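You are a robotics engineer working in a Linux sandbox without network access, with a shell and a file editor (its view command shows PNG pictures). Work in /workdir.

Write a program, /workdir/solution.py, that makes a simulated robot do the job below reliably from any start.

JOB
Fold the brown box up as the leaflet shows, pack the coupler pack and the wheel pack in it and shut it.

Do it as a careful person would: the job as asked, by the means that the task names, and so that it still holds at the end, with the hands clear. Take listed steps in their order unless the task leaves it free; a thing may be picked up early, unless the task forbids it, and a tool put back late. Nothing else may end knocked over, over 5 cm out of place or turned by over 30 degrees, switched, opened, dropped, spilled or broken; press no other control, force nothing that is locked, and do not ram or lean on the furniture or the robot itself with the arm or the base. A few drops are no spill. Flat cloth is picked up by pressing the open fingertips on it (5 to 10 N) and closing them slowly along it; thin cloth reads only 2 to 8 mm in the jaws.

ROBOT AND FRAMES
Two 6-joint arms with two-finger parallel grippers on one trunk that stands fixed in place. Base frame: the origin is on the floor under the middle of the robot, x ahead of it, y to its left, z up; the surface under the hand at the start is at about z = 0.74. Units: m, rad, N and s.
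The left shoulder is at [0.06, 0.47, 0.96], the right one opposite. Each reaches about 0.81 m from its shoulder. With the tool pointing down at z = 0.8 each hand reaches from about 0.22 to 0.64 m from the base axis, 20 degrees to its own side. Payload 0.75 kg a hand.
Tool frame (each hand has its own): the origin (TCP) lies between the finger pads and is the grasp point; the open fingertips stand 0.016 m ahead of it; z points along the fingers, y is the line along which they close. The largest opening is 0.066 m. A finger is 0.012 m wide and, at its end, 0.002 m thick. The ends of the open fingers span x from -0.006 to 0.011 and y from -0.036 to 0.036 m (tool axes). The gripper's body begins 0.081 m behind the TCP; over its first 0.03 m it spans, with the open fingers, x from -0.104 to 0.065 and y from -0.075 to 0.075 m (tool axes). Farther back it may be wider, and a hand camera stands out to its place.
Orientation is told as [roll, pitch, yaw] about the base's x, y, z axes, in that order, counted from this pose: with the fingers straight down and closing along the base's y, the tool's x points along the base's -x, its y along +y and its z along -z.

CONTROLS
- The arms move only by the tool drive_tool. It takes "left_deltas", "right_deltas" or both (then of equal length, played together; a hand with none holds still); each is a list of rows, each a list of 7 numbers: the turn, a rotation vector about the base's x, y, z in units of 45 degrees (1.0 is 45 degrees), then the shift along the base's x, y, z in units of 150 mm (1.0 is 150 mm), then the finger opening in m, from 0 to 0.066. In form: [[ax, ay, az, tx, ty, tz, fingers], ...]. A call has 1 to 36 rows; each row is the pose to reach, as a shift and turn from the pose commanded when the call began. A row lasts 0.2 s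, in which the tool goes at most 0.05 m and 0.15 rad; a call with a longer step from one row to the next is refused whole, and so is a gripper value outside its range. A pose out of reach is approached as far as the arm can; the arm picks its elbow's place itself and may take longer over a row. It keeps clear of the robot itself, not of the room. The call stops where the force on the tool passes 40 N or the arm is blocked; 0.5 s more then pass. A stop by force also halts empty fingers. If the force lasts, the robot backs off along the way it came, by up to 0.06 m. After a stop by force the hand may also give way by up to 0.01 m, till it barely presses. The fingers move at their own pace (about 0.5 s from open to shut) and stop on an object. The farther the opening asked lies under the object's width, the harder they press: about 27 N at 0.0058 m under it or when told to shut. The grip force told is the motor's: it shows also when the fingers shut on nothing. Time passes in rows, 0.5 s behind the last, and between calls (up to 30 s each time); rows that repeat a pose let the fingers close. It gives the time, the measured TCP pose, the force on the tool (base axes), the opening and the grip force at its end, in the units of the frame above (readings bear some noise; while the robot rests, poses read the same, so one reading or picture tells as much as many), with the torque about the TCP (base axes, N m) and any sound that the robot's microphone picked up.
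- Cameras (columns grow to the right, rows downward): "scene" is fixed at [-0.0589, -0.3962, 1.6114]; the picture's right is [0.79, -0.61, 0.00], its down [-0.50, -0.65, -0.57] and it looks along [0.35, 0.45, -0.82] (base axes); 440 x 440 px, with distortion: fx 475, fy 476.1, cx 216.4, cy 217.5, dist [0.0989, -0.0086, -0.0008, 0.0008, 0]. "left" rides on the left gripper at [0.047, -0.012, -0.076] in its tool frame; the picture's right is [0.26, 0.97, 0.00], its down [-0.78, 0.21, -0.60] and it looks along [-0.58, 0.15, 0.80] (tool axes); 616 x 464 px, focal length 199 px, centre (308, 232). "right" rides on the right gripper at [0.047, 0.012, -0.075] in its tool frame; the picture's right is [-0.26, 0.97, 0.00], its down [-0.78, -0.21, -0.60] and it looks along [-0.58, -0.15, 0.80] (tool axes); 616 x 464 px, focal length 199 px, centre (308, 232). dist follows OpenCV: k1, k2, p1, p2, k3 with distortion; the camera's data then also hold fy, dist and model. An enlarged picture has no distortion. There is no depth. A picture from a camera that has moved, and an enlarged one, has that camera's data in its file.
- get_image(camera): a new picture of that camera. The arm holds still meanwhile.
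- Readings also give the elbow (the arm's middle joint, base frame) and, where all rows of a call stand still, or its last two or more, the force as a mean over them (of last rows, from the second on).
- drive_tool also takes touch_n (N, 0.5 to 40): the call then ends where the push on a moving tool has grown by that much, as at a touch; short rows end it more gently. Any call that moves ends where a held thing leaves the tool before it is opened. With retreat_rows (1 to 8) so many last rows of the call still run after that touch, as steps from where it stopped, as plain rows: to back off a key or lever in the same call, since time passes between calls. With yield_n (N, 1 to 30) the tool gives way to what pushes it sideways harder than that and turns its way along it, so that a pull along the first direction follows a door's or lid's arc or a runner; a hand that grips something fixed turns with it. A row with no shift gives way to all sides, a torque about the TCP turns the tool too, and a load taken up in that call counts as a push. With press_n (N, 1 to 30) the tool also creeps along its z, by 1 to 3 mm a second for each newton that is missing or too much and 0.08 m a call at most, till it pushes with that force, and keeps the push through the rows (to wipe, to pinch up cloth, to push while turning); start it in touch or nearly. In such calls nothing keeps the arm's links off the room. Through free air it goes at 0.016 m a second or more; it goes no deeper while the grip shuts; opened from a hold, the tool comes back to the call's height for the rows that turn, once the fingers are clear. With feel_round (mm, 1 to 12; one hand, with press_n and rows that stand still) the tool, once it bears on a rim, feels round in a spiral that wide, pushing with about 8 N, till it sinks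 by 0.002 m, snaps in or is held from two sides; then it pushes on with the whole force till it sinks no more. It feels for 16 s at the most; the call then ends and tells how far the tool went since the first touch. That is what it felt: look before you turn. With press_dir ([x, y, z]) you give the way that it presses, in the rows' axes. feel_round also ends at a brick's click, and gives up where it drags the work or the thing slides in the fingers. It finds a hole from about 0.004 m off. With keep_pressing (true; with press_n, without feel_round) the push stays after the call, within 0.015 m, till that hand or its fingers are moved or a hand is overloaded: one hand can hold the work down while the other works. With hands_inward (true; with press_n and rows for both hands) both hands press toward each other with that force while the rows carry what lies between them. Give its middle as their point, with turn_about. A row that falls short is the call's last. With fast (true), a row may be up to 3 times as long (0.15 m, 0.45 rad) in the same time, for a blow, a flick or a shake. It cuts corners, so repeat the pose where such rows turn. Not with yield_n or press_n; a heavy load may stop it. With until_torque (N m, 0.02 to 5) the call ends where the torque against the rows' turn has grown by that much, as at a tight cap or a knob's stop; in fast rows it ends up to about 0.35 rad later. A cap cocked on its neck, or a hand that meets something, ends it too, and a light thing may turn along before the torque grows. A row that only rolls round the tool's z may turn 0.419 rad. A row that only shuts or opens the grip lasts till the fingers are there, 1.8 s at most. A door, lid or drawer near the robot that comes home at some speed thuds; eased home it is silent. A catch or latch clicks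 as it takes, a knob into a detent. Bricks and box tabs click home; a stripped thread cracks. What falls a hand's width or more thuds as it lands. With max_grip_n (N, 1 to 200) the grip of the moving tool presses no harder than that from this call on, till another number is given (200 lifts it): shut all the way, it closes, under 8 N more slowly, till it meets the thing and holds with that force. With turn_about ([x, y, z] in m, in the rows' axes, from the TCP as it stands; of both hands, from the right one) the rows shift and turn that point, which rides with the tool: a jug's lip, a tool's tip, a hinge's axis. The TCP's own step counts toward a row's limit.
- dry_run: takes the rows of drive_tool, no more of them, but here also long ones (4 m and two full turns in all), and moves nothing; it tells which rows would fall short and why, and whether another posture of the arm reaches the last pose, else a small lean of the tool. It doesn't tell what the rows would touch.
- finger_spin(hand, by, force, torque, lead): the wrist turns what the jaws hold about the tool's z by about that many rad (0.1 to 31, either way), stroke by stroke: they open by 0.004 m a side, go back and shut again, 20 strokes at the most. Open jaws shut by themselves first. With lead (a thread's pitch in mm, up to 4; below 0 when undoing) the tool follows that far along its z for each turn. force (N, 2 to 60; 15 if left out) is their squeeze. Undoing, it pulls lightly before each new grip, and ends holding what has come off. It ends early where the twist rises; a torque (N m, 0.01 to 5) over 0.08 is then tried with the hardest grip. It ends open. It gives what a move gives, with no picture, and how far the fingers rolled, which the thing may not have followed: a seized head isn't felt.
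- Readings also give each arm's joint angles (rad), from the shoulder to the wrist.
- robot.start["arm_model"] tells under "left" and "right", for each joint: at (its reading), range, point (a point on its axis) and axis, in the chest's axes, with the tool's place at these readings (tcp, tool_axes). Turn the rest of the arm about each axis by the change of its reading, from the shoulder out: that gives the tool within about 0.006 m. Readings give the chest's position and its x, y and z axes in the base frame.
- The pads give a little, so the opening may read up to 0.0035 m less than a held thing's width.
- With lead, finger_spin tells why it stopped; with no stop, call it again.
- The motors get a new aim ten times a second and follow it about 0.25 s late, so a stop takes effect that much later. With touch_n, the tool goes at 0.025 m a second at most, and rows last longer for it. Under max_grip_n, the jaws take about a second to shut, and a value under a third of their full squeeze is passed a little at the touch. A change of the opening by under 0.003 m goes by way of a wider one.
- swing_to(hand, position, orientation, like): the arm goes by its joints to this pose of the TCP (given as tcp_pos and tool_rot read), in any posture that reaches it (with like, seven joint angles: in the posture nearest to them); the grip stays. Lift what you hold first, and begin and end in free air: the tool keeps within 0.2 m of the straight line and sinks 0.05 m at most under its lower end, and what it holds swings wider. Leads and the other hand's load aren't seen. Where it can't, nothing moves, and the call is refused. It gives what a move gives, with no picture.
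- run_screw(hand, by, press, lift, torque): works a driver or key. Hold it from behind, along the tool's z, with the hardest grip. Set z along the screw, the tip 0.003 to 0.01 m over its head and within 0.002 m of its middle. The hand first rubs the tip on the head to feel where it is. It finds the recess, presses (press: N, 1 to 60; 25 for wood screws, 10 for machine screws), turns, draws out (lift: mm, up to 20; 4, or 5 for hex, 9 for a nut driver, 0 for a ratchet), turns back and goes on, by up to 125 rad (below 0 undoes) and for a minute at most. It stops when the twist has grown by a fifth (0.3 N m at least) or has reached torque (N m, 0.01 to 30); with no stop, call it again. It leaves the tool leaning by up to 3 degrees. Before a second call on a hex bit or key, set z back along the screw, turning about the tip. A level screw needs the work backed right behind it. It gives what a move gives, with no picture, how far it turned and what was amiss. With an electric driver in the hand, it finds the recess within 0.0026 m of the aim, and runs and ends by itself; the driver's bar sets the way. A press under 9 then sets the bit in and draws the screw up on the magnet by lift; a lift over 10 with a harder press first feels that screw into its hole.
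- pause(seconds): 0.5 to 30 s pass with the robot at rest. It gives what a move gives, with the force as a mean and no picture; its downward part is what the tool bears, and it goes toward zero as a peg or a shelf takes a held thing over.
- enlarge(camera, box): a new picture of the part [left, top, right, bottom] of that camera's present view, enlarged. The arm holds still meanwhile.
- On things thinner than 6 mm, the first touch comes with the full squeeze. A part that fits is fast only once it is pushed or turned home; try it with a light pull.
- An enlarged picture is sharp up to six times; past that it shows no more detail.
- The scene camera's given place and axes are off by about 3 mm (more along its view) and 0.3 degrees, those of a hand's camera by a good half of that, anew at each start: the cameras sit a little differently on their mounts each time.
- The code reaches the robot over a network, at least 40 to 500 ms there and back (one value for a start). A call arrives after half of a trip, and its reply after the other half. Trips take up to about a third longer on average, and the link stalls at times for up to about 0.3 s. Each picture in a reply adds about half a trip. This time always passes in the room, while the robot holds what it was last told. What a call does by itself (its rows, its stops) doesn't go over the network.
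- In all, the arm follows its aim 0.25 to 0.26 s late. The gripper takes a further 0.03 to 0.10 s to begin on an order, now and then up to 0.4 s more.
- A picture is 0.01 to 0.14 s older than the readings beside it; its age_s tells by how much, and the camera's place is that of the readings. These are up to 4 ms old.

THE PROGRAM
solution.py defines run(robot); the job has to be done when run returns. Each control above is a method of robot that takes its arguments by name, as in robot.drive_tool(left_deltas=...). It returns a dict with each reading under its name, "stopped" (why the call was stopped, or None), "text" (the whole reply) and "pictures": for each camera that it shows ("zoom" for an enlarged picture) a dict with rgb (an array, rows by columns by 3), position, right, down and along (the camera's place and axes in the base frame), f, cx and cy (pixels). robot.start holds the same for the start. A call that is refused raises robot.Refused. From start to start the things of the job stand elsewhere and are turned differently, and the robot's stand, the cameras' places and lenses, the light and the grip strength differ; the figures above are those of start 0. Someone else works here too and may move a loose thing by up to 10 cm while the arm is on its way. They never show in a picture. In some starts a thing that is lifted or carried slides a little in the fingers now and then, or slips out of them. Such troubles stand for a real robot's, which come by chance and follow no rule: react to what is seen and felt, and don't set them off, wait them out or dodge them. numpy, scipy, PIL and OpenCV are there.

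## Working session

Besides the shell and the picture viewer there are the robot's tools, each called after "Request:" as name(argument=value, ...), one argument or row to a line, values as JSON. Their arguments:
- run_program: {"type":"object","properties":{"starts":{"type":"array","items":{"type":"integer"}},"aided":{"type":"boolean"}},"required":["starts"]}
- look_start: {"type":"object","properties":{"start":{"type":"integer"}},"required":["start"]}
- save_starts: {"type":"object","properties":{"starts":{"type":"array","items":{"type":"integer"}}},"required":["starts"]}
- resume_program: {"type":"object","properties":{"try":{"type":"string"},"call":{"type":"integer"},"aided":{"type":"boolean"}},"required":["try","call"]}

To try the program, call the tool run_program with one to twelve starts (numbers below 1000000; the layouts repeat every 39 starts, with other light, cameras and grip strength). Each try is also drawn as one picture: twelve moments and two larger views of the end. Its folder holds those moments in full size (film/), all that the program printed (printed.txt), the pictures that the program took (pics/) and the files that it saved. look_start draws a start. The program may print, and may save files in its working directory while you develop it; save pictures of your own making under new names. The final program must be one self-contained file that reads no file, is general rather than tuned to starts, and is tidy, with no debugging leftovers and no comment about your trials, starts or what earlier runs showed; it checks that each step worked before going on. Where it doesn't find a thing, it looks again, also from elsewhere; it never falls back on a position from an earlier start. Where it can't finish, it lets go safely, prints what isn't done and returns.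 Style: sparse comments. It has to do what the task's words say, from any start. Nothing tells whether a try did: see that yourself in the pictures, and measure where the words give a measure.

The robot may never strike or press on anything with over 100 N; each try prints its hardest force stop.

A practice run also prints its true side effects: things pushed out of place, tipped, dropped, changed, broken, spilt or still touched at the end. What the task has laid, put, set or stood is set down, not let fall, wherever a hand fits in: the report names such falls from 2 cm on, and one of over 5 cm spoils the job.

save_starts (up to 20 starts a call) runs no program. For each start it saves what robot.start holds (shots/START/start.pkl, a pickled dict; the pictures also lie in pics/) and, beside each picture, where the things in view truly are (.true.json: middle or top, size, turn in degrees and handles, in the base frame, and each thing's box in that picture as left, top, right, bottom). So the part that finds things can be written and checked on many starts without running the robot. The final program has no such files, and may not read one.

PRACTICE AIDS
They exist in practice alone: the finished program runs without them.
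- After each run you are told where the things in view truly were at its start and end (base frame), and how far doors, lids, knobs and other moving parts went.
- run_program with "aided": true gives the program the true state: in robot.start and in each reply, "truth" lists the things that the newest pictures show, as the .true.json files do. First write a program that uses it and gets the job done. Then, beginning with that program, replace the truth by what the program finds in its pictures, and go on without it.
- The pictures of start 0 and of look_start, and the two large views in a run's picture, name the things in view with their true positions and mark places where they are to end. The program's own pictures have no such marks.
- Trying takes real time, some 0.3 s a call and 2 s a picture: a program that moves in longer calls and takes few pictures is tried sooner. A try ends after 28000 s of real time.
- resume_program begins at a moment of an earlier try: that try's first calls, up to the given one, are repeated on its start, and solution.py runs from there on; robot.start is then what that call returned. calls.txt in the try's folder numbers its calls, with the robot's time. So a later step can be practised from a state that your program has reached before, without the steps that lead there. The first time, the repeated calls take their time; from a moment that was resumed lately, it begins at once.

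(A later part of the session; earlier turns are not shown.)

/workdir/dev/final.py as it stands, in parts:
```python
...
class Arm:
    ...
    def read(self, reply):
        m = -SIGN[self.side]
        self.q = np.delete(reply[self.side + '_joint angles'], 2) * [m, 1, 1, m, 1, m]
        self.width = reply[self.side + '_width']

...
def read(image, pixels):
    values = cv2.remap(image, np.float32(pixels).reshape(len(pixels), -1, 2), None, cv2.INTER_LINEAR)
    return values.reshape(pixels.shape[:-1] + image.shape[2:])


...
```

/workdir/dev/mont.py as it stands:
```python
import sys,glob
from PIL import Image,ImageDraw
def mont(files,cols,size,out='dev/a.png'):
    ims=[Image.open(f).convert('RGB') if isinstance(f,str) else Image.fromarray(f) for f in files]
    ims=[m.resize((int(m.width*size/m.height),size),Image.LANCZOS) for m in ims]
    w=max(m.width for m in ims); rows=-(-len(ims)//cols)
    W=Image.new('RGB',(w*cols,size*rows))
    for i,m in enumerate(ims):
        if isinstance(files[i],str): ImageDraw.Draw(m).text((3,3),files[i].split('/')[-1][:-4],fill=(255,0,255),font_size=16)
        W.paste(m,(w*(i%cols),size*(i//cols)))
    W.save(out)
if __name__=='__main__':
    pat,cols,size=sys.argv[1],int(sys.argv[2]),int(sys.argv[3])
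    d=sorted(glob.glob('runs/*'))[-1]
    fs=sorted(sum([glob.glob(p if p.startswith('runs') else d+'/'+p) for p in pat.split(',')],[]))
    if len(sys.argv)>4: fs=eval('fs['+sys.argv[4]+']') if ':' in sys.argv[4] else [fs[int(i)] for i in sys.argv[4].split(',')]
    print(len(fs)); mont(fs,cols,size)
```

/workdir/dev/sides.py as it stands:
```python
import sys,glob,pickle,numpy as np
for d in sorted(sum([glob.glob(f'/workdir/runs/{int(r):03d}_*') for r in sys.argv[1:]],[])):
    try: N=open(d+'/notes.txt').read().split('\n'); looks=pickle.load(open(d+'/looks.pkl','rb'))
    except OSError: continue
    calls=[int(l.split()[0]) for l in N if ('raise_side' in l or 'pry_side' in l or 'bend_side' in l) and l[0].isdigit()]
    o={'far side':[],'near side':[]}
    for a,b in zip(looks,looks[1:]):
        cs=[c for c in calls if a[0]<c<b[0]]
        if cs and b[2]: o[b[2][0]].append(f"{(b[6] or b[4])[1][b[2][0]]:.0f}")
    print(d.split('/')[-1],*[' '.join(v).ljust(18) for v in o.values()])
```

Request:
run_program(
  starts=[1057,416,1025,418,411,2028],
  aided=true,
)

```text
start 1057: the program ran to its end; ended at 239 s after 102 calls; force stops 0; side effects: none; picture: runs/094_start1057/film.png
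truly, at the start (base frame, m): brown box middle [0.399, 0.007, 0.741], turned -23.0 degrees; coupler pack middle [0.347, 0.333, 0.748], turned 90.0 degrees; brown box inside top [0.399, 0.009, 0.743], turned -23.0 degrees; wheel pack middle [0.423, -0.285, 0.748], turned -15.0 degrees; brown box inner wall middle [0.34, -0.133, 0.741], turned to -0.0 degrees (shut 90.0, open 0.0); brown box wall top middle [0.351, -0.107, 0.741], turned to -0.0 degrees (shut 90.0, open 0.0); brown box front wall middle [0.362, -0.08, 0.741], turned to -0.0 degrees (shut 90.0, open 0.0); brown box right front ear middle [0.474, -0.128, 0.741], turned to -0.0 degrees (shut 90.0, open 0.0); brown box right side middle [0.511, -0.04, 0.741], turned to 0.0 degrees (shut 90.0, open 0.0); brown box left back ear middle [0.323, 0.141, 0.741], turned to 0.0 degrees (shut 90.0, open 0.0); brown box left front ear middle [0.249, -0.033, 0.741], turned to -0.0 degrees (shut 90.0, open 0.0); brown box left side middle [0.286, 0.055, 0.741], turned to 0.0 degrees (shut 90.0, open 0.0); brown box left lid wing middle [0.369, 0.223, 0.741], turned to 0.0 degrees (shut 90.0, open 0.0); brown box back wall middle [0.435, 0.094, 0.741], turned to -0.0 degrees (shut 90.0, open 0.0); brown box lid middle [0.47, 0.177, 0.741], turned to -0.0 degrees (shut 90.0, open 0.0); brown box right back ear middle [0.548, 0.047, 0.741], turned to 0.0 degrees (shut 90.0, open 0.0)
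truly, at the end (base frame, m): brown box middle [0.405, 0.0, 0.741], turned 0.0 degrees; coupler pack middle [0.345, 0.349, 0.748], turned 67.0 degrees; brown box inside top [0.405, 0.001, 0.743], turned 0.0 degrees; wheel pack middle [0.423, -0.285, 0.748], turned -15.0 degrees; brown box left front ear middle [0.293, -0.09, 0.768], turned to -33.2 degrees (shut 90.0, open 0.0); brown box lid flap middle [0.406, 0.269, 0.742], turned to 0.1 degrees (shut 90.0, open 0.0); brown box wall top middle [0.405, -0.124, 0.742], turned to 0.5 degrees (shut 90.0, open 0.0); brown box inner wall middle [0.404, -0.152, 0.742], turned to -0.0 degrees (shut 90.0, open 0.0); brown box lid middle [0.406, 0.184, 0.742], turned to -0.0 degrees (shut 90.0, open 0.0); brown box front wall middle [0.405, -0.095, 0.742], turned to 0.0 degrees (shut 90.0, open 0.0); brown box left side middle [0.31, 0.0, 0.767], turned to 92.2 degrees (shut 90.0, open 0.0); brown box left lid wing middle [0.295, 0.187, 0.742], turned to 0.2 degrees (shut 90.0, open 0.0); brown box left back ear middle [0.294, 0.09, 0.768], turned to -33.1 degrees (shut 90.0, open 0.0); brown box right front ear middle [0.518, -0.089, 0.768], turned to -39.4 degrees (shut 90.0, open 0.0); brown box back wall middle [0.406, 0.094, 0.742], turned to 0.0 degrees (shut 90.0, open 0.0); brown box right side middle [0.5, -0.001, 0.767], turned to 93.5 degrees (shut 90.0, open 0.0)
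truly, parts that move: brown box inner wall turns from 90 (shut) to 0 (open) degrees: -0 at the start, -0 to -0 on the way, -0 at the end; brown box wall top turns from 90 (shut) to 0 (open) degrees: -0 at the start, -0 to 0.5 on the way, 0.5 at the end; brown box front wall turns from 90 (shut) to 0 (open) degrees: -0 at the start, -0.1 to 0.1 on the way, 0 at the end; brown box right front ear turns from 90 (shut) to 0 (open) degrees: -0 at the start, -73.3 to -0 on the way, -39.4 at the end; brown box right side turns from 90 (shut) to 0 (open) degrees: 0 at the start, 0 to 159.4 on the way, 93.5 at the end; brown box left back ear turns from 90 (shut) to 0 (open) degrees: 0 at the start, -62.6 to 0.1 on the way, -33.1 at the end; brown box left front ear turns from 90 (shut) to 0 (open) degrees: -0 at the start, -62.6 to 0.1 on the way, -33.2 at the end; brown box left side turns from 90 (shut) to 0 (open) degrees: 0 at the start, 0 to 156 on the way, 92.2 at the end

start 416: the program ran to its end; ended at 234 s after 86 calls; force stops 0; side effects: none; picture: runs/094_start416/film.png
truly, at the start (base frame, m): brown box middle [0.319, -0.12, 0.741], turned -24.0 degrees; coupler pack middle [0.394, 0.269, 0.748], turned 142.0 degrees; brown box inside top [0.32, -0.118, 0.743], turned -24.0 degrees; wheel pack middle [0.344, -0.409, 0.748], turned -171.0 degrees; brown box right front ear middle [0.391, -0.257, 0.741], turned to -0.0 degrees (shut 90.0, open 0.0); brown box left back ear middle [0.247, 0.016, 0.741], turned to 0.0 degrees (shut 90.0, open 0.0); brown box left lid wing middle [0.295, 0.097, 0.741], turned to 0.0 degrees (shut 90.0, open 0.0); brown box back wall middle [0.358, -0.034, 0.741], turned to -0.0 degrees (shut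 90.0, open 0.0); brown box lid middle [0.395, 0.048, 0.741], turned to -0.0 degrees (shut 90.0, open 0.0); brown box left side middle [0.208, -0.07, 0.741], turned to 0.0 degrees (shut 90.0, open 0.0); brown box right side middle [0.431, -0.17, 0.741], turned to 0.0 degrees (shut 90.0, open 0.0); brown box inner wall middle [0.257, -0.258, 0.741], turned to -0.0 degrees (shut 90.0, open 0.0); brown box wall top middle [0.268, -0.233, 0.741], turned to -0.0 degrees (shut 90.0, open 0.0); brown box lid flap middle [0.43, 0.125, 0.741], turned to 0.0 degrees (shut 90.0, open 0.0); brown box front wall middle [0.28, -0.206, 0.741], turned to -0.0 degrees (shut 90.0, open 0.0); blue lead middle [0.501, -0.582, 0.743]
truly, at the end (base frame, m): brown box middle [0.399, -0.002, 0.742], turned 0.0 degrees; coupler pack middle [0.393, 0.347, 0.748], turned 65.0 degrees; brown box inside top [0.399, 0.0, 0.743], turned 0.0 degrees; wheel pack middle [0.344, -0.409, 0.748], turned -171.0 degrees; brown box left front ear middle [0.288, -0.092, 0.767], turned to -31.2 degrees (shut 90.0, open 0.0); brown box wall top middle [0.398, -0.126, 0.742], turned to 0.6 degrees (shut 90.0, open 0.0); brown box lid flap middle [0.401, 0.267, 0.742], turned to 0.2 degrees (shut 90.0, open 0.0); brown box inner wall middle [0.398, -0.154, 0.742], turned to -0.0 degrees (shut 90.0, open 0.0); brown box front wall middle [0.398, -0.097, 0.742], turned to 0.0 degrees (shut 90.0, open 0.0); brown box lid middle [0.4, 0.182, 0.742], turned to -0.0 degrees (shut 90.0, open 0.0); brown box left side middle [0.303, -0.001, 0.767], turned to 91.8 degrees (shut 90.0, open 0.0); brown box left lid wing middle [0.289, 0.186, 0.742], turned to 0.2 degrees (shut 90.0, open 0.0); brown box right front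 ear middle [0.512, -0.091, 0.768], turned to -39.7 degrees (shut 90.0, open 0.0); brown box left back ear middle [0.289, 0.089, 0.767], turned to -31.2 degrees (shut 90.0, open 0.0); brown box back wall middle [0.4, 0.093, 0.742], turned to 0.0 degrees (shut 90.0, open 0.0); brown box right side middle [0.494, -0.003, 0.767], turned to 93.7 degrees (shut 90.0, open 0.0)
truly, parts that move: brown box right front ear turns from 90 (shut) to 0 (open) degrees: -0 at the start, -73.4 to 0.1 on the way, -39.7 at the end; brown box left back ear turns from 90 (shut) to 0 (open) degrees: 0 at the start, -59.4 to 0.2 on the way, -31.2 at the end; brown box left lid wing turns from 90 (shut) to 0 (open) degrees: 0 at the start, 0 to 0.2 on the way, 0.2 at the end; brown box back wall turns from 90 (shut) to 0 (open) degrees: -0 at the start, -0.1 to 0.3 on the way, 0 at the end; brown box lid turns from 90 (shut) to 0 (open) degrees: -0 at the start, -0.3 to 0.1 on the way, -0 at the end; brown box left side turns from 90 (shut) to 0 (open) degrees: 0 at the start, 0 to 155 on the way, 91.8 at the end; brown box right side turns from 90 (shut) to 0 (open) degrees: 0 at the start, 0 to 159.4 on the way, 93.7 at the end; brown box inner wall turns from 90 (shut) to 0 (open) degrees: -0 at the start, -0 to -0 on the way, -0 at the end

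start 1025: the program ran to its end; ended at 201 s after 74 calls; force stops 0; side effects: none; picture: runs/094_start1025/film.png
truly, at the start (base frame, m): brown box middle [0.39, -0.009, 0.741], turned 13.0 degrees; coupler pack middle [0.348, 0.402, 0.748], turned -135.0 degrees; brown box inside top [0.389, -0.007, 0.743], turned 13.0 degrees; wheel pack middle [0.402, -0.428, 0.748], turned -147.0 degrees; brown box inner wall middle [0.425, -0.157, 0.741], turned to -0.0 degrees (shut 90.0, open 0.0); brown box wall top middle [0.418, -0.129, 0.741], turned to -0.0 degrees (shut 90.0, open 0.0); brown box left front ear middle [0.293, -0.129, 0.741], turned to -0.0 degrees (shut 90.0, open 0.0); brown box front wall middle [0.411, -0.101, 0.741], turned to -0.0 degrees (shut 90.0, open 0.0); brown box back wall middle [0.368, 0.084, 0.741], turned to -0.0 degrees (shut 90.0, open 0.0); brown box lid middle [0.347, 0.171, 0.741], turned to -0.0 degrees (shut 90.0, open 0.0); brown box left side middle [0.271, -0.037, 0.741], turned to 0.0 degrees (shut 90.0, open 0.0); brown box left back ear middle [0.249, 0.055, 0.741], turned to 0.0 degrees (shut 90.0, open 0.0); brown box left lid wing middle [0.238, 0.148, 0.741], turned to 0.0 degrees (shut 90.0, open 0.0); brown box right front ear middle [0.53, -0.073, 0.741], turned to -0.0 degrees (shut 90.0, open 0.0); brown box right back ear middle [0.487, 0.111, 0.741], turned to 0.0 degrees (shut 90.0, open 0.0); brown box right lid wing middle [0.454, 0.199, 0.741], turned to 0.0 degrees (shut 90.0, open 0.0)
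truly, at the end (base frame, m): brown box middle [0.397, 0.005, 0.742], turned 0.0 degrees; coupler pack middle [0.348, 0.402, 0.748], turned -135.0 degrees; brown box inside top [0.397, 0.007, 0.743], turned 0.0 degrees; wheel pack middle [0.402, -0.428, 0.748], turned -147.0 degrees; brown box left front ear middle [0.284, -0.085, 0.768], turned to -37.1 degrees (shut 90.0, open 0.0); brown box wall top middle [0.397, -0.119, 0.742], turned to 0.4 degrees (shut 90.0, open 0.0); brown box inner wall middle [0.397, -0.147, 0.742], turned to -0.0 degrees (shut 90.0, open 0.0); brown box lid flap middle [0.395, 0.274, 0.742], turned to 0.2 degrees (shut 90.0, open 0.0); brown box front wall middle [0.397, -0.09, 0.742], turned to 0.0 degrees (shut 90.0, open 0.0); brown box lid middle [0.396, 0.189, 0.742], turned to -0.0 degrees (shut 90.0, open 0.0); brown box left side middle [0.302, 0.005, 0.767], turned to 93.4 degrees (shut 90.0, open 0.0); brown box left lid wing middle [0.285, 0.192, 0.742], turned to 0.2 degrees (shut 90.0, open 0.0); brown box right front ear middle [0.509, -0.084, 0.768], turned to -35.3 degrees (shut 90.0, open 0.0); brown box left back ear middle [0.284, 0.093, 0.768], turned to -37.1 degrees (shut 90.0, open 0.0); brown box back wall middle [0.396, 0.1, 0.742], turned to 0.0 degrees (shut 90.0, open 0.0); brown box right side middle [0.492, 0.005, 0.767], turned to 92.5 degrees (shut 90.0, open 0.0)
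truly, parts that move: brown box inner wall turns from 90 (shut) to 0 (open) degrees: -0 at the start, -0 to -0 on the way, -0 at the end; brown box wall top turns from 90 (shut) to 0 (open) degrees: -0 at the start, -0 to 0.4 on the way, 0.4 at the end; brown box left front ear turns from 90 (shut) to 0 (open) degrees: -0 at the start, -68.5 to 0.2 on the way, -37.1 at the end; brown box front wall turns from 90 (shut) to 0 (open) degrees: -0 at the start, -0 to 0.2 on the way, 0 at the end; brown box back wall turns from 90 (shut) to 0 (open) degrees: -0 at the start, -0.1 to 0.2 on the way, 0 at the end; brown box lid turns from 90 (shut) to 0 (open) degrees: -0 at the start, -0.2 to 0.1 on the way, -0 at the end; brown box left side turns from 90 (shut) to 0 (open) degrees: 0 at the start, 0 to 157.8 on the way, 93.4 at the end; brown box left back ear turns from 90 (shut) to 0 (open) degrees: 0 at the start, -68.4 to 0.1 on the way, -37.1 at the end

start 418: the program ran to its end; ended at 242 s after 97 calls; force stops 0; side effects: none; picture: runs/094_start418/film.png
truly, at the start (base frame, m): brown box middle [0.363, -0.066, 0.741], turned -36.0 degrees; coupler pack middle [0.566, 0.314, 0.748], turned -140.0 degrees; brown box inside top [0.364, -0.065, 0.743], turned -36.0 degrees; wheel pack middle [0.304, -0.354, 0.748], turned 49.0 degrees; brown box wall top middle [0.291, -0.166, 0.741], turned to -0.0 degrees (shut 90.0, open 0.0); brown box front wall middle [0.308, -0.143, 0.741], turned to -0.0 degrees (shut 90.0, open 0.0); brown box inner wall middle [0.274, -0.189, 0.741], turned to -0.0 degrees (shut 90.0, open 0.0); brown box left back ear middle [0.32, 0.082, 0.741], turned to 0.0 degrees (shut 90.0, open 0.0); brown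 box left side middle [0.264, 0.006, 0.741], turned to 0.0 degrees (shut 90.0, open 0.0); brown box right front ear middle [0.407, -0.215, 0.741], turned to -0.0 degrees (shut 90.0, open 0.0); brown box left front ear middle [0.209, -0.071, 0.741], turned to -0.0 degrees (shut 90.0, open 0.0); brown box left lid wing middle [0.383, 0.151, 0.741], turned to 0.0 degrees (shut 90.0, open 0.0); brown box right side middle [0.462, -0.138, 0.741], turned to 0.0 degrees (shut 90.0, open 0.0); brown box back wall middle [0.419, 0.011, 0.741], turned to -0.0 degrees (shut 90.0, open 0.0); brown box lid middle [0.471, 0.083, 0.741], turned to -0.0 degrees (shut 90.0, open 0.0); brown box right back ear middle [0.518, -0.061, 0.741], turned to 0.0 degrees (shut 90.0, open 0.0)
truly, at the end (base frame, m): brown box middle [0.399, -0.003, 0.741], turned 1.0 degrees; coupler pack middle [0.565, 0.348, 0.748], turned -126.0 degrees; brown box inside top [0.399, -0.001, 0.743], turned 1.0 degrees; wheel pack middle [0.304, -0.354, 0.748], turned 49.0 degrees; brown box left front ear middle [0.291, -0.096, 0.767], turned to -26.0 degrees (shut 90.0, open 0.0); brown box wall top middle [0.4, -0.127, 0.742], turned to 0.5 degrees (shut 90.0, open 0.0); brown box inner wall middle [0.401, -0.155, 0.742], turned to -0.0 degrees (shut 90.0, open 0.0); brown box front wall middle [0.4, -0.098, 0.742], turned to 0.0 degrees (shut 90.0, open 0.0); brown box lid flap middle [0.396, 0.266, 0.742], turned to 0.1 degrees (shut 90.0, open 0.0); brown box lid middle [0.397, 0.181, 0.741], turned to -0.0 degrees (shut 90.0, open 0.0); brown box left side middle [0.303, -0.004, 0.767], turned to 90.4 degrees (shut 90.0, open 0.0); brown box left lid wing middle [0.286, 0.183, 0.742], turned to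 0.2 degrees (shut 90.0, open 0.0); brown box right front ear middle [0.514, -0.09, 0.768], turned to -40.1 degrees (shut 90.0, open 0.0); brown box left back ear middle [0.289, 0.087, 0.767], turned to -25.9 degrees (shut 90.0, open 0.0); brown box back wall middle [0.398, 0.092, 0.741], turned to 0.0 degrees (shut 90.0, open 0.0); brown box right side middle [0.494, -0.002, 0.767], turned to 93.8 degrees (shut 90.0, open 0.0)
truly, parts that move: brown box wall top turns from 90 (shut) to 0 (open) degrees: -0 at the start, -0 to 0.5 on the way, 0.5 at the end; brown box front wall turns from 90 (shut) to 0 (open) degrees: -0 at the start, -0.1 to 0.1 on the way, 0 at the end; brown box inner wall turns from 90 (shut) to 0 (open) degrees: -0 at the start, -0 to -0 on the way, -0 at the end; brown box left back ear turns from 90 (shut) to 0 (open) degrees: 0 at the start, -51.8 to 0.2 on the way, -25.9 at the end; brown box left side turns from 90 (shut) to 0 (open) degrees: 0 at the start, 0 to 152.8 on the way, 90.4 at the end; brown box right front ear turns from 90 (shut) to 0 (open) degrees: -0 at the start, -74.1 to 0.1 on the way, -40.1 at the end; brown box left front ear turns from 90 (shut) to 0 (open) degrees: -0 at the start, -51.9 to 0.1 on the way, -26 at the end; brown box left lid wing turns from 90 (shut) to 0 (open) degrees: 0 at the start, 0 to 0.2 on the way, 0.2 at the end

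start 411: the program ran to its end; ended at 215 s after 84 calls; force stops 0; side effects: none; picture: runs/094_start411/film.png
truly, at the start (base frame, m): brown box middle [0.356, -0.074, 0.741], turned 5.0 degrees; coupler pack middle [0.309, 0.29, 0.748], turned 97.0 degrees; brown box inside top [0.356, -0.072, 0.743], turned 5.0 degrees; wheel pack middle [0.331, -0.323, 0.748], turned -45.0 degrees; brown box lid middle [0.34, 0.11, 0.741], turned to -0.0 degrees (shut 90.0, open 0.0); brown box wall top middle [0.366, -0.197, 0.741], turned to -0.0 degrees (shut 90.0, open 0.0); brown box inner wall middle [0.368, -0.226, 0.741], turned to -0.0 degrees (shut 90.0, open 0.0); brown box back wall middle [0.348, 0.02, 0.741], turned to -0.0 degrees (shut 90.0, open 0.0); brown box front wall middle [0.364, -0.168, 0.741], turned to -0.0 degrees (shut 90.0, open 0.0); brown box lid flap middle [0.333, 0.194, 0.741], turned to 0.0 degrees (shut 90.0, open 0.0); brown box left lid wing middle [0.229, 0.103, 0.741], turned to 0.0 degrees (shut 90.0, open 0.0); brown box right lid wing middle [0.451, 0.122, 0.741], turned to 0.0 degrees (shut 90.0, open 0.0); brown box left back ear middle [0.226, 0.01, 0.741], turned to 0.0 degrees (shut 90.0, open 0.0); brown box right front ear middle [0.485, -0.158, 0.741], turned to -0.0 degrees (shut 90.0, open 0.0); brown box left front ear middle [0.242, -0.179, 0.741], turned to -0.0 degrees (shut 90.0, open 0.0); brown box right back ear middle [0.469, 0.03, 0.741], turned to 0.0 degrees (shut 90.0, open 0.0)
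truly, at the end (base frame, m): brown box middle [0.395, -0.001, 0.741], turned 1.0 degrees; coupler pack middle [0.308, 0.348, 0.748], turned 95.0 degrees; brown box inside top [0.395, 0.001, 0.743], turned 1.0 degrees; wheel pack middle [0.331, -0.323, 0.748], turned -45.0 degrees; brown box left front ear middle [0.285, -0.092, 0.768], turned to -37.1 degrees (shut 90.0, open 0.0); brown box lid flap middle [0.39, 0.268, 0.742], turned to 0.1 degrees (shut 90.0, open 0.0); brown box wall top middle [0.398, -0.124, 0.742], turned to 0.4 degrees (shut 90.0, open 0.0); brown box inner wall middle [0.399, -0.153, 0.742], turned to -0.0 degrees (shut 90.0, open 0.0); brown box lid middle [0.392, 0.183, 0.742], turned to -0.0 degrees (shut 90.0, open 0.0); brown box front wall middle [0.397, -0.096, 0.742], turned to 0.0 degrees (shut 90.0, open 0.0); brown box left side middle [0.3, -0.003, 0.767], turned to 93.4 degrees (shut 90.0, open 0.0); brown box left lid wing middle [0.28, 0.184, 0.742], turned to 0.2 degrees (shut 90.0, open 0.0); brown box left back ear middle [0.281, 0.085, 0.768], turned to -37.1 degrees (shut 90.0, open 0.0); brown box right front ear middle [0.51, -0.087, 0.768], turned to -37.8 degrees (shut 90.0, open 0.0); brown box back wall middle [0.393, 0.094, 0.742], turned to 0.0 degrees (shut 90.0, open 0.0); brown box right lid wing middle [0.503, 0.189, 0.742], turned to 0.1 degrees (shut 90.0, open 0.0)
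truly, parts that move: brown box lid turns from 90 (shut) to 0 (open) degrees: -0 at the start, -0.1 to 0.1 on the way, -0 at the end; brown box wall top turns from 90 (shut) to 0 (open) degrees: -0 at the start, -0 to 0.4 on the way, 0.4 at the end; brown box inner wall turns from 90 (shut) to 0 (open) degrees: -0 at the start, -0 to -0 on the way, -0 at the end; brown box back wall turns from 90 (shut) to 0 (open) degrees: -0 at the start, -0.1 to 0.2 on the way, 0 at the end; brown box front wall turns from 90 (shut) to 0 (open) degrees: -0 at the start, -0 to 0.1 on the way, 0 at the end; brown box lid flap turns from 90 (shut) to 0 (open) degrees: 0 at the start, 0 to 0.1 on the way, 0.1 at the end; brown box left lid wing turns from 90 (shut) to 0 (open) degrees: 0 at the start, 0 to 0.2 on the way, 0.2 at the end; brown box right lid wing turns from 90 (shut) to 0 (open) degrees: 0 at the start, 0 to 0.1 on the way, 0.1 at the end

start 2028: the program ran to its end; ended at 222 s after 82 calls; force stops 0; side effects: none; picture: runs/094_start2028/film.png
truly, at the start (base frame, m): brown box middle [0.331, -0.067, 0.741], turned 9.0 degrees; coupler pack middle [0.415, 0.407, 0.748], turned 114.0 degrees; brown box inside top [0.331, -0.065, 0.743], turned 9.0 degrees; wheel pack middle [0.339, -0.337, 0.748], turned 120.0 degrees; brown box front wall middle [0.346, -0.161, 0.741], turned to -0.0 degrees (shut 90.0, open 0.0); brown box wall top middle [0.35, -0.189, 0.741], turned to -0.0 degrees (shut 90.0, open 0.0); brown box inner wall middle [0.354, -0.217, 0.741], turned to -0.0 degrees (shut 90.0, open 0.0); brown box left front ear middle [0.225, -0.18, 0.741], turned to -0.0 degrees (shut 90.0, open 0.0); brown box left side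 middle [0.21, -0.086, 0.741], turned to 0.0 degrees (shut 90.0, open 0.0); brown box right front ear middle [0.466, -0.142, 0.741], turned to -0.0 degrees (shut 90.0, open 0.0); brown box right side middle [0.452, -0.048, 0.741], turned to 0.0 degrees (shut 90.0, open 0.0); brown box lid middle [0.303, 0.115, 0.741], turned to -0.0 degrees (shut 90.0, open 0.0); brown box back wall middle [0.316, 0.027, 0.741], turned to -0.0 degrees (shut 90.0, open 0.0); brown box right lid wing middle [0.412, 0.135, 0.741], turned to 0.0 degrees (shut 90.0, open 0.0); brown box lid flap middle [0.29, 0.199, 0.741], turned to 0.0 degrees (shut 90.0, open 0.0); brown box right back ear middle [0.437, 0.045, 0.741], turned to 0.0 degrees (shut 90.0, open 0.0)
truly, at the end (base frame, m): brown box middle [0.401, 0.0, 0.742], turned 1.0 degrees; coupler pack middle [0.415, 0.407, 0.748], turned 114.0 degrees; brown box inside top [0.401, 0.001, 0.743], turned 1.0 degrees; wheel pack middle [0.339, -0.337, 0.748], turned 120.0 degrees; brown box left front ear middle [0.291, -0.092, 0.768], turned to -32.5 degrees (shut 90.0, open 0.0); brown box wall top middle [0.403, -0.124, 0.742], turned to 0.6 degrees (shut 90.0, open 0.0); brown box inner wall middle [0.403, -0.152, 0.742], turned to -0.0 degrees (shut 90.0, open 0.0); brown box front wall middle [0.403, -0.095, 0.742], turned to 0.0 degrees (shut 90.0, open 0.0); brown box lid flap middle [0.396, 0.269, 0.742], turned to 0.3 degrees (shut 90.0, open 0.0); brown box lid middle [0.398, 0.184, 0.742], turned to -0.0 degrees (shut 90.0, open 0.0); brown box left side middle [0.305, -0.002, 0.767], turned to 92.1 degrees (shut 90.0, open 0.0); brown box left lid wing middle [0.287, 0.185, 0.742], turned to 0.2 degrees (shut 90.0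, open 0.0); brown box right front ear middle [0.511, -0.09, 0.768], turned to -27.4 degrees (shut 90.0, open 0.0); brown box left back ear middle [0.289, 0.088, 0.768], turned to -32.5 degrees (shut 90.0, open 0.0); brown box back wall middle [0.399, 0.095, 0.742], turned to 0.0 degrees (shut 90.0, open 0.0); brown box right side middle [0.496, 0.001, 0.767], turned to 93.3 degrees (shut 90.0, open 0.0)
truly, parts that move: brown box front wall turns from 90 (shut) to 0 (open) degrees: -0 at the start, -0 to 0.1 on the way, 0 at the end; brown box wall top turns from 90 (shut) to 0 (open) degrees: -0 at the start, -0 to 0.7 on the way, 0.6 at the end; brown box inner wall turns from 90 (shut) to 0 (open) degrees: -0 at the start, -0 to -0 on the way, -0 at the end; brown box left front ear turns from 90 (shut) to 0 (open) degrees: -0 at the start, -62 to 0.2 on the way, -32.5 at the end; brown box left side turns from 90 (shut) to 0 (open) degrees: 0 at the start, 0 to 155.8 on the way, 92.1 at the end; brown box right front ear turns from 90 (shut) to 0 (open) degrees: -0 at the start, -71.8 to 0.1 on the way, -27.4 at the end; brown box right side turns from 90 (shut) to 0 (open) degrees: 0 at the start, 0 to 158.9 on the way, 93.3 at the end; brown box lid turns from 90 (shut) to 0 (open) degrees: -0 at the start, -0.1 to 0.1 on the way, -0 at the end
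```

```bash
cd /workdir; python3 dev/sides.py 94; grep -h '!!' runs/094_*/notes.txt | cut -c1-200
```

```text
094_start1025 17 93              19 93             
094_start1057 13 94              18 92             
094_start2028 12 18 94           17 92             
094_start411 16 94              19 93             
094_start416 13 94              18 92             
094_start418 14 94              15 90             
```

```bash
cd /workdir; cp dev/final.py solution.py; cp dev/final.py dev/bak1/final_095.py; python3 -m pyflakes solution.py 2>&1 | head; awk 'length > 120' solution.py | wc -l; python3 -c "import ast;ast.parse(open('solution.py').read())"; cat dev/chk.py | head -40
```

```text
python3.13: No module named pyflakes
0
"""chk.py RUN: for each start, the last view with the packs in sight, and the two last views, cropped round the box"""
import sys, glob, json, os, numpy as np, cv2
from PIL import Image
sys.path.insert(0, '/workdir/dev')
from mont import mont
def crop(f, c=(0.367, -0.005, 0.77), r=0.135):
    j = json.load(open(f[:-3] + 'json')); im = np.array(Image.open(f).convert('RGB'))
    d = np.array(c) - j['position']; z = d @ j['along']
    u, v, k = j['cx'] + j['f'] * (d @ j['right']) / z, j['cy'] + j['f'] * (d @ j['down']) / z, j['f'] * r / z
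    return cv2.getRectSubPix(im, (int(2 * k), int(2 * k)), (u, v)) if 20 < k < 200 else im[:9, :9] * 0
def packs(im):
    r, g, b = np.float32(im).transpose(2, 0, 1)
    return min(((g > 1.25 * r + 10) & (b > 1.25 * r + 10)).sum(), ((r > 1.9 * g + 10) & (abs(g - b) < 25)).sum())
if __name__ == '__main__':
    out = []
    for d in sorted(glob.glob(f'/workdir/runs/{int(sys.argv[1]):03d}_*')):
        fs = sorted(glob.glob(d + '/pics/*.png'), key=lambda f: int(os.path.basename(f).split('_')[0]))
        pre = next((im for im in map(crop, fs[::-1][2:30]) if packs(im) > 150), crop(fs[-3]))
        pre = cv2.resize(pre, (215, 215)); cv2.putText(pre, d.split('start')[1], (2, 16), 0, 0.6, (255, 0, 255), 2)
        out += [pre, crop(fs[-2]), crop(fs[-1])]
    mont(out, 6, 215, '/workdir/dev/a.png')
```

Request:
run_program(
  starts=[1062,1063,1064,1065,1066,1067,1068,1069,1070,1071,1072,1073],
)

```text
start 1062: the program ran to its end; ended at 755 s after 264 calls; force stops 0; side effects: none; picture: runs/095_start1062/film.png
truly, at the start (base frame, m): brown box middle [0.357, -0.129, 0.741], turned 4.0 degrees; coupler pack middle [0.404, 0.294, 0.748], turned -12.0 degrees; brown box inside top [0.357, -0.128, 0.743], turned 4.0 degrees; wheel pack middle [0.375, -0.39, 0.748], turned -90.0 degrees; brown box inner wall middle [0.368, -0.281, 0.741], turned to -0.0 degrees (shut 90.0, open 0.0); brown box wall top middle [0.366, -0.253, 0.741], turned to -0.0 degrees (shut 90.0, open 0.0); brown box front wall middle [0.364, -0.224, 0.741], turned to -0.0 degrees (shut 90.0, open 0.0); brown box lid middle [0.344, 0.054, 0.741], turned to -0.0 degrees (shut 90.0, open 0.0); brown box back wall middle [0.35, -0.035, 0.741], turned to -0.0 degrees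 (shut 90.0, open 0.0); brown box left front ear middle [0.243, -0.233, 0.741], turned to -0.0 degrees (shut 90.0, open 0.0); brown box lid flap middle [0.338, 0.139, 0.741], turned to 0.0 degrees (shut 90.0, open 0.0); brown box right lid wing middle [0.455, 0.065, 0.741], turned to 0.0 degrees (shut 90.0, open 0.0); brown box left lid wing middle [0.233, 0.049, 0.741], turned to 0.0 degrees (shut 90.0, open 0.0); brown box right front ear middle [0.486, -0.215, 0.741], turned to -0.0 degrees (shut 90.0, open 0.0); brown box right back ear middle [0.472, -0.027, 0.741], turned to 0.0 degrees (shut 90.0, open 0.0); brown box left back ear middle [0.229, -0.044, 0.741], turned to 0.0 degrees (shut 90.0, open 0.0)
truly, at the end (base frame, m): brown box wall top middle [0.363, -0.085, 0.793], turned to 89.6 degrees (shut 90.0, open 0.0); brown box front wall middle [0.362, -0.088, 0.767], turned to 89.4 degrees (shut 90.0, open 0.0); brown box lid flap middle [0.363, -0.077, 0.77], turned to 86.5 degrees (shut 90.0, open 0.0); brown box inner wall middle [0.363, -0.081, 0.767], turned to 89.6 degrees (shut 90.0, open 0.0); brown box lid middle [0.367, -0.012, 0.792], turned to 93.2 degrees (shut 90.0, open 0.0); brown box left lid wing middle [0.274, -0.01, 0.772], turned to 89.4 degrees (shut 90.0, open 0.0); brown box right side middle [0.463, -0.025, 0.767], turned to 90.0 degrees (shut 90.0, open 0.0); brown box left side middle [0.27, -0.014, 0.767], turned to 90.0 degrees (shut 90.0, open 0.0); brown box back wall middle [0.37, 0.051, 0.767], turned to 87.5 degrees (shut 90.0, open 0.0); box leaflet middle [0.642, -0.01, 0.873], turned -79.0 degrees
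truly, parts that move: brown box inner wall turns from 90 (shut) to 0 (open) degrees: -0 at the start, -0.1 to 109.9 on the way, 89.6 at the end; brown box wall top turns from 90 (shut) to 0 (open) degrees: -0 at the start, -0.1 to 97.6 on the way, 89.6 at the end; brown box front wall turns from 90 (shut) to 0 (open) degrees: -0 at the start, -3.5 to 90.5 on the way, 89.4 at the end; brown box lid turns from 90 (shut) to 0 (open) degrees: -0 at the start, -9 to 93.2 on the way, 93.2 at the end; brown box back wall turns from 90 (shut) to 0 (open) degrees: -0 at the start, -3.6 to 90.5 on the way, 87.5 at the end; brown box left front ear turns from 90 (shut) to 0 (open) degrees: -0 at the start, -64.3 to 143.1 on the way, 89.6 at the end; brown box lid flap turns from 90 (shut) to 0 (open) degrees: 0 at the start, -31.8 to 121.3 on the way, 86.5 at the end; brown box right lid wing turns from 90 (shut) to 0 (open) degrees: 0 at the start, -0.6 to 149.1 on the way, 88 at the end
While trying to move the coupler pack aside: the coupler pack has moved.
The box is folded, packed and shut.

start 1063: the program ran to its end; ended at 927 s after 285 calls; force stops 0; side effects: none; picture: runs/095_start1063/film.png
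truly, at the start (base frame, m): brown box middle [0.435, -0.052, 0.741], turned -9.0 degrees; coupler pack middle [0.406, 0.349, 0.748], turned -77.0 degrees; brown box inside top [0.436, -0.05, 0.743], turned -9.0 degrees; wheel pack middle [0.465, -0.356, 0.748], turned -126.0 degrees; brown box left lid wing middle [0.355, 0.151, 0.741], turned to 0.0 degrees (shut 90.0, open 0.0); brown box left back ear middle [0.33, 0.061, 0.741], turned to 0.0 degrees (shut 90.0, open 0.0); brown box lid middle [0.464, 0.131, 0.741], turned to -0.0 degrees (shut 90.0, open 0.0); brown box left front ear middle [0.3, -0.126, 0.741], turned to -0.0 degrees (shut 90.0, open 0.0); brown box back wall middle [0.45, 0.042, 0.741], turned to -0.0 degrees (shut 90.0, open 0.0); brown box lid flap middle [0.477, 0.214, 0.741], turned to 0.0 degrees (shut 90.0, open 0.0); brown box wall top middle [0.416, -0.174, 0.741], turned to -0.0 degrees (shut 90.0, open 0.0); brown box left side middle [0.315, -0.033, 0.741], turned to 0.0 degrees (shut 90.0, open 0.0); brown box front wall middle [0.421, -0.145, 0.741], turned to -0.0 degrees (shut 90.0, open 0.0); brown box inner wall middle [0.412, -0.202, 0.741], turned to -0.0 degrees (shut 90.0, open 0.0); brown box right lid wing middle [0.574, 0.116, 0.741], turned to 0.0 degrees (shut 90.0, open 0.0); brown box right front ear middle [0.541, -0.164, 0.741], turned to -0.0 degrees (shut 90.0, open 0.0)
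truly, at the end (base frame, m): brown box wall top middle [0.365, -0.087, 0.793], turned to 90.0 degrees (shut 90.0, open 0.0); brown box front wall middle [0.365, -0.09, 0.767], turned to 89.4 degrees (shut 90.0, open 0.0); brown box inner wall middle [0.365, -0.083, 0.767], turned to 89.2 degrees (shut 90.0, open 0.0); brown box lid flap middle [0.366, -0.078, 0.768], turned to 86.0 degrees (shut 90.0, open 0.0); brown box lid middle [0.368, -0.014, 0.791], turned to 93.7 degrees (shut 90.0, open 0.0); brown box right side middle [0.464, -0.024, 0.767], turned to 89.9 degrees (shut 90.0, open 0.0); brown box left side middle [0.271, -0.018, 0.767], turned to 89.8 degrees (shut 90.0, open 0.0); brown box back wall middle [0.37, 0.049, 0.767], turned to 87.6 degrees (shut 90.0, open 0.0)
truly, parts that move: brown box left lid wing turns from 90 (shut) to 0 (open) degrees: 0 at the start, 0 to 153.1 on the way, 90.1 at the end; brown box left back ear turns from 90 (shut) to 0 (open) degrees: 0 at the start, -39.5 to 151.6 on the way, 89.6 at the end; brown box lid turns from 90 (shut) to 0 (open) degrees: -0 at the start, -5.1 to 94.2 on the way, 93.7 at the end; brown box left front ear turns from 90 (shut) to 0 (open) degrees: -0 at the start, -39.6 to 143.4 on the way, 89.6 at the end; brown box back wall turns from 90 (shut) to 0 (open) degrees: -0 at the start, -3.4 to 90.5 on the way, 87.6 at the end; brown box lid flap turns from 90 (shut) to 0 (open) degrees: 0 at the start, -35.4 to 121.6 on the way, 86 at the end; brown box wall top turns from 90 (shut) to 0 (open) degrees: -0 at the start, -0.1 to 97.3 on the way, 90 at the end; brown box left side turns from 90 (shut) to 0 (open) degrees: 0 at the start, 0 to 149.5 on the way, 89.8 at the end
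The box is folded, packed and shut.

start 1064: the program ran to its end; ended at 744 s after 232 calls; force stops 0; side effects: none; picture: runs/095_start1064/film.png
truly, at the start (base frame, m): brown box middle [0.39, -0.009, 0.741], turned 13.0 degrees; coupler pack middle [0.348, 0.402, 0.748], turned -135.0 degrees; brown box inside top [0.389, -0.007, 0.743], turned 13.0 degrees; wheel pack middle [0.402, -0.428, 0.748], turned -147.0 degrees; brown box lid middle [0.347, 0.171, 0.741], turned to -0.0 degrees (shut 90.0, open 0.0); brown box back wall middle [0.368, 0.084, 0.741], turned to -0.0 degrees (shut 90.0, open 0.0); brown box left lid wing middle [0.238, 0.148, 0.741], turned to 0.0 degrees (shut 90.0, open 0.0); brown box left back ear middle [0.249, 0.055, 0.741], turned to 0.0 degrees (shut 90.0, open 0.0); brown box lid flap middle [0.327, 0.253, 0.741], turned to 0.0 degrees (shut 90.0, open 0.0); brown box right lid wing middle [0.454, 0.199, 0.741], turned to 0.0 degrees (shut 90.0, open 0.0); brown box right back ear middle [0.487, 0.111, 0.741], turned to 0.0 degrees (shut 90.0, open 0.0); brown box left side middle [0.271, -0.037, 0.741], turned to 0.0 degrees (shut 90.0, open 0.0); brown box left front ear middle [0.293, -0.129, 0.741], turned to -0.0 degrees (shut 90.0, open 0.0); brown box right side middle [0.508, 0.02, 0.741], turned to 0.0 degrees (shut 90.0, open 0.0); brown box front wall middle [0.411, -0.101, 0.741], turned to -0.0 degrees (shut 90.0, open 0.0); brown box wall top middle [0.418, -0.129, 0.741], turned to -0.0 degrees (shut 90.0, open 0.0)
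truly, at the end (base frame, m): brown box wall top middle [0.363, -0.076, 0.793], turned to 89.2 degrees (shut 90.0, open 0.0); brown box front wall middle [0.363, -0.079, 0.767], turned to 89.4 degrees (shut 90.0, open 0.0); brown box lid flap middle [0.364, -0.067, 0.769], turned to 86.5 degrees (shut 90.0, open 0.0); brown box inner wall middle [0.364, -0.072, 0.768], turned to 90.0 degrees (shut 90.0, open 0.0); brown box lid middle [0.367, -0.003, 0.792], turned to 93.3 degrees (shut 90.0, open 0.0); brown box left lid wing middle [0.275, -0.001, 0.772], turned to 89.9 degrees (shut 90.0, open 0.0); brown box left side middle [0.27, -0.005, 0.767], turned to 89.9 degrees (shut 90.0, open 0.0); brown box right side middle [0.463, -0.015, 0.767], turned to 89.8 degrees (shut 90.0, open 0.0); brown box back wall middle [0.37, 0.06, 0.767], turned to 87.6 degrees (shut 90.0, open 0.0); box leaflet middle [0.724, 0.077, 0.873], turned -88.0 degrees
truly, parts that move: brown box lid turns from 90 (shut) to 0 (open) degrees: -0 at the start, -4.2 to 93.6 on the way, 93.3 at the end; brown box back wall turns from 90 (shut) to 0 (open) degrees: -0 at the start, -3.3 to 90.5 on the way, 87.6 at the end; brown box left lid wing turns from 90 (shut) to 0 (open) degrees: 0 at the start, 0 to 152.5 on the way, 89.9 at the end; brown box left back ear turns from 90 (shut) to 0 (open) degrees: 0 at the start, -63.9 to 150.5 on the way, 89.5 at the end; brown box lid flap turns from 90 (shut) to 0 (open) degrees: 0 at the start, -31.7 to 117.8 on the way, 86.5 at the end; brown box right lid wing turns from 90 (shut) to 0 (open) degrees: 0 at the start, 0 to 153.9 on the way, 90.5 at the end; brown box right back ear turns from 90 (shut) to 0 (open) degrees: 0 at the start,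 -43.8 to 146.9 on the way, 90 at the end; brown box left side turns from 90 (shut) to 0 (open) degrees: 0 at the start, 0 to 156.4 on the way, 89.9 at the end
The box is folded, packed and shut.

start 1065: the program ran to its end; ended at 745 s after 252 calls; force stops 0; side effects: none; picture: runs/095_start1065/film.png
truly, at the start (base frame, m): brown box middle [0.408, -0.06, 0.741], turned 22.0 degrees; coupler pack middle [0.326, 0.359, 0.748], turned -68.0 degrees; brown box inside top [0.407, -0.059, 0.743], turned 22.0 degrees; wheel pack middle [0.346, -0.269, 0.748], turned -46.0 degrees; brown box left front ear middle [0.33, -0.194, 0.741], turned to -0.0 degrees (shut 90.0, open 0.0); brown box front wall middle [0.443, -0.148, 0.741], turned to -0.0 degrees (shut 90.0, open 0.0); brown box wall top middle [0.454, -0.175, 0.741], turned to -0.0 degrees (shut 90.0, open 0.0); brown box inner wall middle [0.465, -0.202, 0.741], turned to -0.0 degrees (shut 90.0, open 0.0); brown box lid middle [0.339, 0.111, 0.741], turned to -0.0 degrees (shut 90.0, open 0.0); brown box lid flap middle [0.308, 0.189, 0.741], turned to 0.0 degrees (shut 90.0, open 0.0); brown box left side middle [0.295, -0.106, 0.741], turned to 0.0 degrees (shut 90.0, open 0.0); brown box left lid wing middle [0.235, 0.072, 0.741], turned to 0.0 degrees (shut 90.0, open 0.0); brown box right lid wing middle [0.441, 0.155, 0.741], turned to 0.0 degrees (shut 90.0, open 0.0); brown box back wall middle [0.373, 0.028, 0.741], turned to -0.0 degrees (shut 90.0, open 0.0); brown box left back ear middle [0.26, -0.018, 0.741], turned to 0.0 degrees (shut 90.0, open 0.0); brown box right front ear middle [0.557, -0.103, 0.741], turned to -0.0 degrees (shut 90.0, open 0.0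)
truly, at the end (base frame, m): brown box wall top middle [0.363, -0.075, 0.793], turned to 87.9 degrees (shut 90.0, open 0.0); brown box lid flap middle [0.364, -0.067, 0.771], turned to 86.9 degrees (shut 90.0, open 0.0); brown box front wall middle [0.363, -0.079, 0.767], turned to 89.4 degrees (shut 90.0, open 0.0); brown box inner wall middle [0.364, -0.072, 0.768], turned to 91.3 degrees (shut 90.0, open 0.0); brown box lid middle [0.367, -0.002, 0.792], turned to 92.8 degrees (shut 90.0, open 0.0); brown box left lid wing middle [0.275, -0.001, 0.773], turned to 90.3 degrees (shut 90.0, open 0.0); brown box left side middle [0.27, -0.005, 0.767], turned to 89.9 degrees (shut 90.0, open 0.0); brown box right side middle [0.463, -0.014, 0.767], turned to 89.9 degrees (shut 90.0, open 0.0); brown box back wall middle [0.369, 0.061, 0.767], turned to 87.5 degrees (shut 90.0, open 0.0)
truly, parts that move: brown box left front ear turns from 90 (shut) to 0 (open) degrees: -0 at the start, -63.9 to 142.4 on the way, 89.6 at the end; brown box front wall turns from 90 (shut) to 0 (open) degrees: -0 at the start, -3.2 to 90.5 on the way, 89.4 at the end; brown box wall top turns from 90 (shut) to 0 (open) degrees: -0 at the start, -0.1 to 97.4 on the way, 87.9 at the end; brown box inner wall turns from 90 (shut) to 0 (open) degrees: -0 at the start, -0 to 109.2 on the way, 91.3 at the end; brown box lid turns from 90 (shut) to 0 (open) degrees: -0 at the start, -6 to 93.9 on the way, 92.8 at the end; brown box lid flap turns from 90 (shut) to 0 (open) degrees: 0 at the start, -34.8 to 122.6 on the way, 86.9 at the end; brown box left side turns from 90 (shut) to 0 (open) degrees: 0 at the start, 0 to 156.4 on the way, 89.9 at the end; brown box left lid wing turns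 from 90 (shut) to 0 (open) degrees: 0 at the start, 0 to 153.9 on the way, 90.3 at the end
The box is folded, packed and shut.

start 1066: the program ran to its end; ended at 735 s after 244 calls; force stops 0; side effects: none; picture: runs/095_start1066/film.png
truly, at the start (base frame, m): brown box middle [0.372, -0.09, 0.741], turned -6.0 degrees; coupler pack middle [0.568, 0.261, 0.748], turned 118.0 degrees; brown box inside top [0.372, -0.088, 0.743], turned -6.0 degrees; wheel pack middle [0.326, -0.369, 0.748], turned 21.0 degrees; brown box wall top middle [0.359, -0.213, 0.741], turned to -0.0 degrees (shut 90.0, open 0.0); brown box front wall middle [0.362, -0.184, 0.741], turned to -0.0 degrees (shut 90.0, open 0.0); brown box inner wall middle [0.356, -0.241, 0.741], turned to -0.0 degrees (shut 90.0, open 0.0); brown box right front ear middle [0.484, -0.197, 0.741], turned to -0.0 degrees (shut 90.0, open 0.0); brown box lid middle [0.391, 0.093, 0.741], turned to -0.0 degrees (shut 90.0, open 0.0); brown box left front ear middle [0.241, -0.172, 0.741], turned to -0.0 degrees (shut 90.0, open 0.0); brown box left lid wing middle [0.281, 0.108, 0.741], turned to 0.0 degrees (shut 90.0, open 0.0); brown box back wall middle [0.382, 0.004, 0.741], turned to -0.0 degrees (shut 90.0, open 0.0); brown box lid flap middle [0.4, 0.178, 0.741], turned to 0.0 degrees (shut 90.0, open 0.0); brown box right side middle [0.494, -0.102, 0.741], turned to 0.0 degrees (shut 90.0, open 0.0); brown box left back ear middle [0.26, 0.016, 0.741], turned to 0.0 degrees (shut 90.0, open 0.0); brown box left side middle [0.25, -0.077, 0.741], turned to 0.0 degrees (shut 90.0, open 0.0)
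truly, at the end (base frame, m): brown box middle [0.367, -0.017, 0.741], turned 1.0 degrees; brown box wall top middle [0.367, -0.083, 0.793], turned to 89.8 degrees (shut 90.0, open 0.0); brown box front wall middle [0.367, -0.086, 0.767], turned to 89.4 degrees (shut 90.0, open 0.0); brown box lid flap middle [0.367, -0.074, 0.769], turned to 86.1 degrees (shut 90.0, open 0.0); brown box inner wall middle [0.367, -0.079, 0.767], turned to 89.4 degrees (shut 90.0, open 0.0); brown box lid middle [0.367, -0.01, 0.791], turned to 93.6 degrees (shut 90.0, open 0.0); brown box left front ear middle [0.3, -0.083, 0.767], turned to 89.6 degrees (shut 90.0, open 0.0); brown box left lid wing middle [0.275, -0.013, 0.772], turned to 90.4 degrees (shut 90.0, open 0.0); brown box left side middle [0.27, -0.018, 0.767], turned to 90.0 degrees (shut 90.0, open 0.0); brown box back wall middle [0.366, 0.054, 0.767], turned to 87.6 degrees (shut 90.0, open 0.0); brown box right side middle [0.463, -0.016, 0.767], turned to 90.0 degrees (shut 90.0, open 0.0); box leaflet middle [0.708, -0.039, 0.873], turned -95.0 degrees
truly, parts that move: brown box wall top turns from 90 (shut) to 0 (open) degrees: -0 at the start, -0 to 97.8 on the way, 89.8 at the end; brown box front wall turns from 90 (shut) to 0 (open) degrees: -0 at the start, -4.9 to 90.5 on the way, 89.4 at the end; brown box inner wall turns from 90 (shut) to 0 (open) degrees: -0 at the start, -0 to 109.4 on the way, 89.4 at the end; brown box right front ear turns from 90 (shut) to 0 (open) degrees: -0 at the start, -74 to 142.4 on the way, 89.6 at the end; brown box lid turns from 90 (shut) to 0 (open) degrees: -0 at the start, -3.8 to 93.6 on the way, 93.6 at the end; brown box left front ear turns from 90 (shut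) to 0 (open) degrees: -0 at the start, -68.5 to 142.9 on the way, 89.6 at the end; brown box left lid wing turns from 90 (shut) to 0 (open) degrees: 0 at the start, 0 to 153.7 on the way, 90.4 at the end; brown box back wall turns from 90 (shut) to 0 (open) degrees: -0 at the start, -3 to 90.5 on the way, 87.6 at the end
The box is folded, packed and shut.

start 1067: the program ran to its end; ended at 727 s after 254 calls; force stops 0; side effects: none; picture: runs/095_start1067/film.png
truly, at the start (base frame, m): brown box middle [0.381, -0.018, 0.741], turned 18.0 degrees; coupler pack middle [0.317, 0.509, 0.748], turned -108.0 degrees; brown box inside top [0.381, -0.016, 0.743], turned 18.0 degrees; wheel pack middle [0.299, -0.315, 0.748], turned 85.0 degrees; brown box lid flap middle [0.299, 0.239, 0.741], turned to 0.0 degrees (shut 90.0, open 0.0); brown box lid middle [0.325, 0.158, 0.741], turned to -0.0 degrees (shut 90.0, open 0.0); brown box right lid wing middle [0.43, 0.195, 0.741], turned to 0.0 degrees (shut 90.0, open 0.0); brown box left front ear middle [0.294, -0.145, 0.741], turned to -0.0 degrees (shut 90.0, open 0.0); brown box front wall middle [0.41, -0.108, 0.741], turned to -0.0 degrees (shut 90.0, open 0.0); brown box wall top middle [0.419, -0.135, 0.741], turned to -0.0 degrees (shut 90.0, open 0.0); brown box inner wall middle [0.428, -0.162, 0.741], turned to -0.0 degrees (shut 90.0, open 0.0); brown box left side middle [0.265, -0.055, 0.741], turned to 0.0 degrees (shut 90.0, open 0.0); brown box back wall middle [0.352, 0.073, 0.741], turned to -0.0 degrees (shut 90.0, open 0.0); brown box right back ear middle [0.468, 0.109, 0.741], turned to 0.0 degrees (shut 90.0, open 0.0); brown box left lid wing middle [0.218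, 0.127, 0.741], turned to 0.0 degrees (shut 90.0, open 0.0); brown box left back ear middle [0.236, 0.035, 0.741], turned to 0.0 degrees (shut 90.0, open 0.0)
truly, at the end (base frame, m): brown box wall top middle [0.367, -0.077, 0.793], turned to 88.8 degrees (shut 90.0, open 0.0); brown box front wall middle [0.367, -0.08, 0.767], turned to 89.4 degrees (shut 90.0, open 0.0); brown box lid flap middle [0.367, -0.068, 0.769], turned to 86.4 degrees (shut 90.0, open 0.0); brown box inner wall middle [0.367, -0.073, 0.768], turned to 90.4 degrees (shut 90.0, open 0.0); brown box lid middle [0.37, -0.004, 0.791], turned to 93.3 degrees (shut 90.0, open 0.0); brown box left lid wing middle [0.278, -0.002, 0.772], turned to 89.9 degrees (shut 90.0, open 0.0); brown box left side middle [0.273, -0.006, 0.767], turned to 89.9 degrees (shut 90.0, open 0.0); brown box right side middle [0.466, -0.015, 0.767], turned to 89.9 degrees (shut 90.0, open 0.0); brown box back wall middle [0.373, 0.059, 0.767], turned to 87.6 degrees (shut 90.0, open 0.0); box leaflet middle [0.706, 0.098, 0.873], turned -95.0 degrees
truly, parts that move: brown box lid flap turns from 90 (shut) to 0 (open) degrees: 0 at the start, -32.6 to 120.2 on the way, 86.4 at the end; brown box lid turns from 90 (shut) to 0 (open) degrees: -0 at the start, -4.9 to 93.3 on the way, 93.3 at the end; brown box right lid wing turns from 90 (shut) to 0 (open) degrees: 0 at the start, 0 to 153.4 on the way, 90.1 at the end; brown box left front ear turns from 90 (shut) to 0 (open) degrees: -0 at the start, -60.8 to 142.9 on the way, 89.6 at the end; brown box front wall turns from 90 (shut) to 0 (open) degrees: -0 at the start, -5.4 to 90.5 on the way, 89.4 at the end; brown box wall top turns from 90 (shut) to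 0 (open) degrees: -0 at the start, -0.1 to 97.3 on the way, 88.8 at the end; brown box inner wall turns from 90 (shut) to 0 (open) degrees: -0 at the start, -0 to 109.8 on the way, 90.4 at the end; brown box left side turns from 90 (shut) to 0 (open) degrees: 0 at the start, 0 to 155.4 on the way, 89.9 at the end
The box is folded, packed and shut.

start 1068: the program ran to its end; ended at 751 s after 251 calls; force stops 0; side effects: none; picture: runs/095_start1068/film.png
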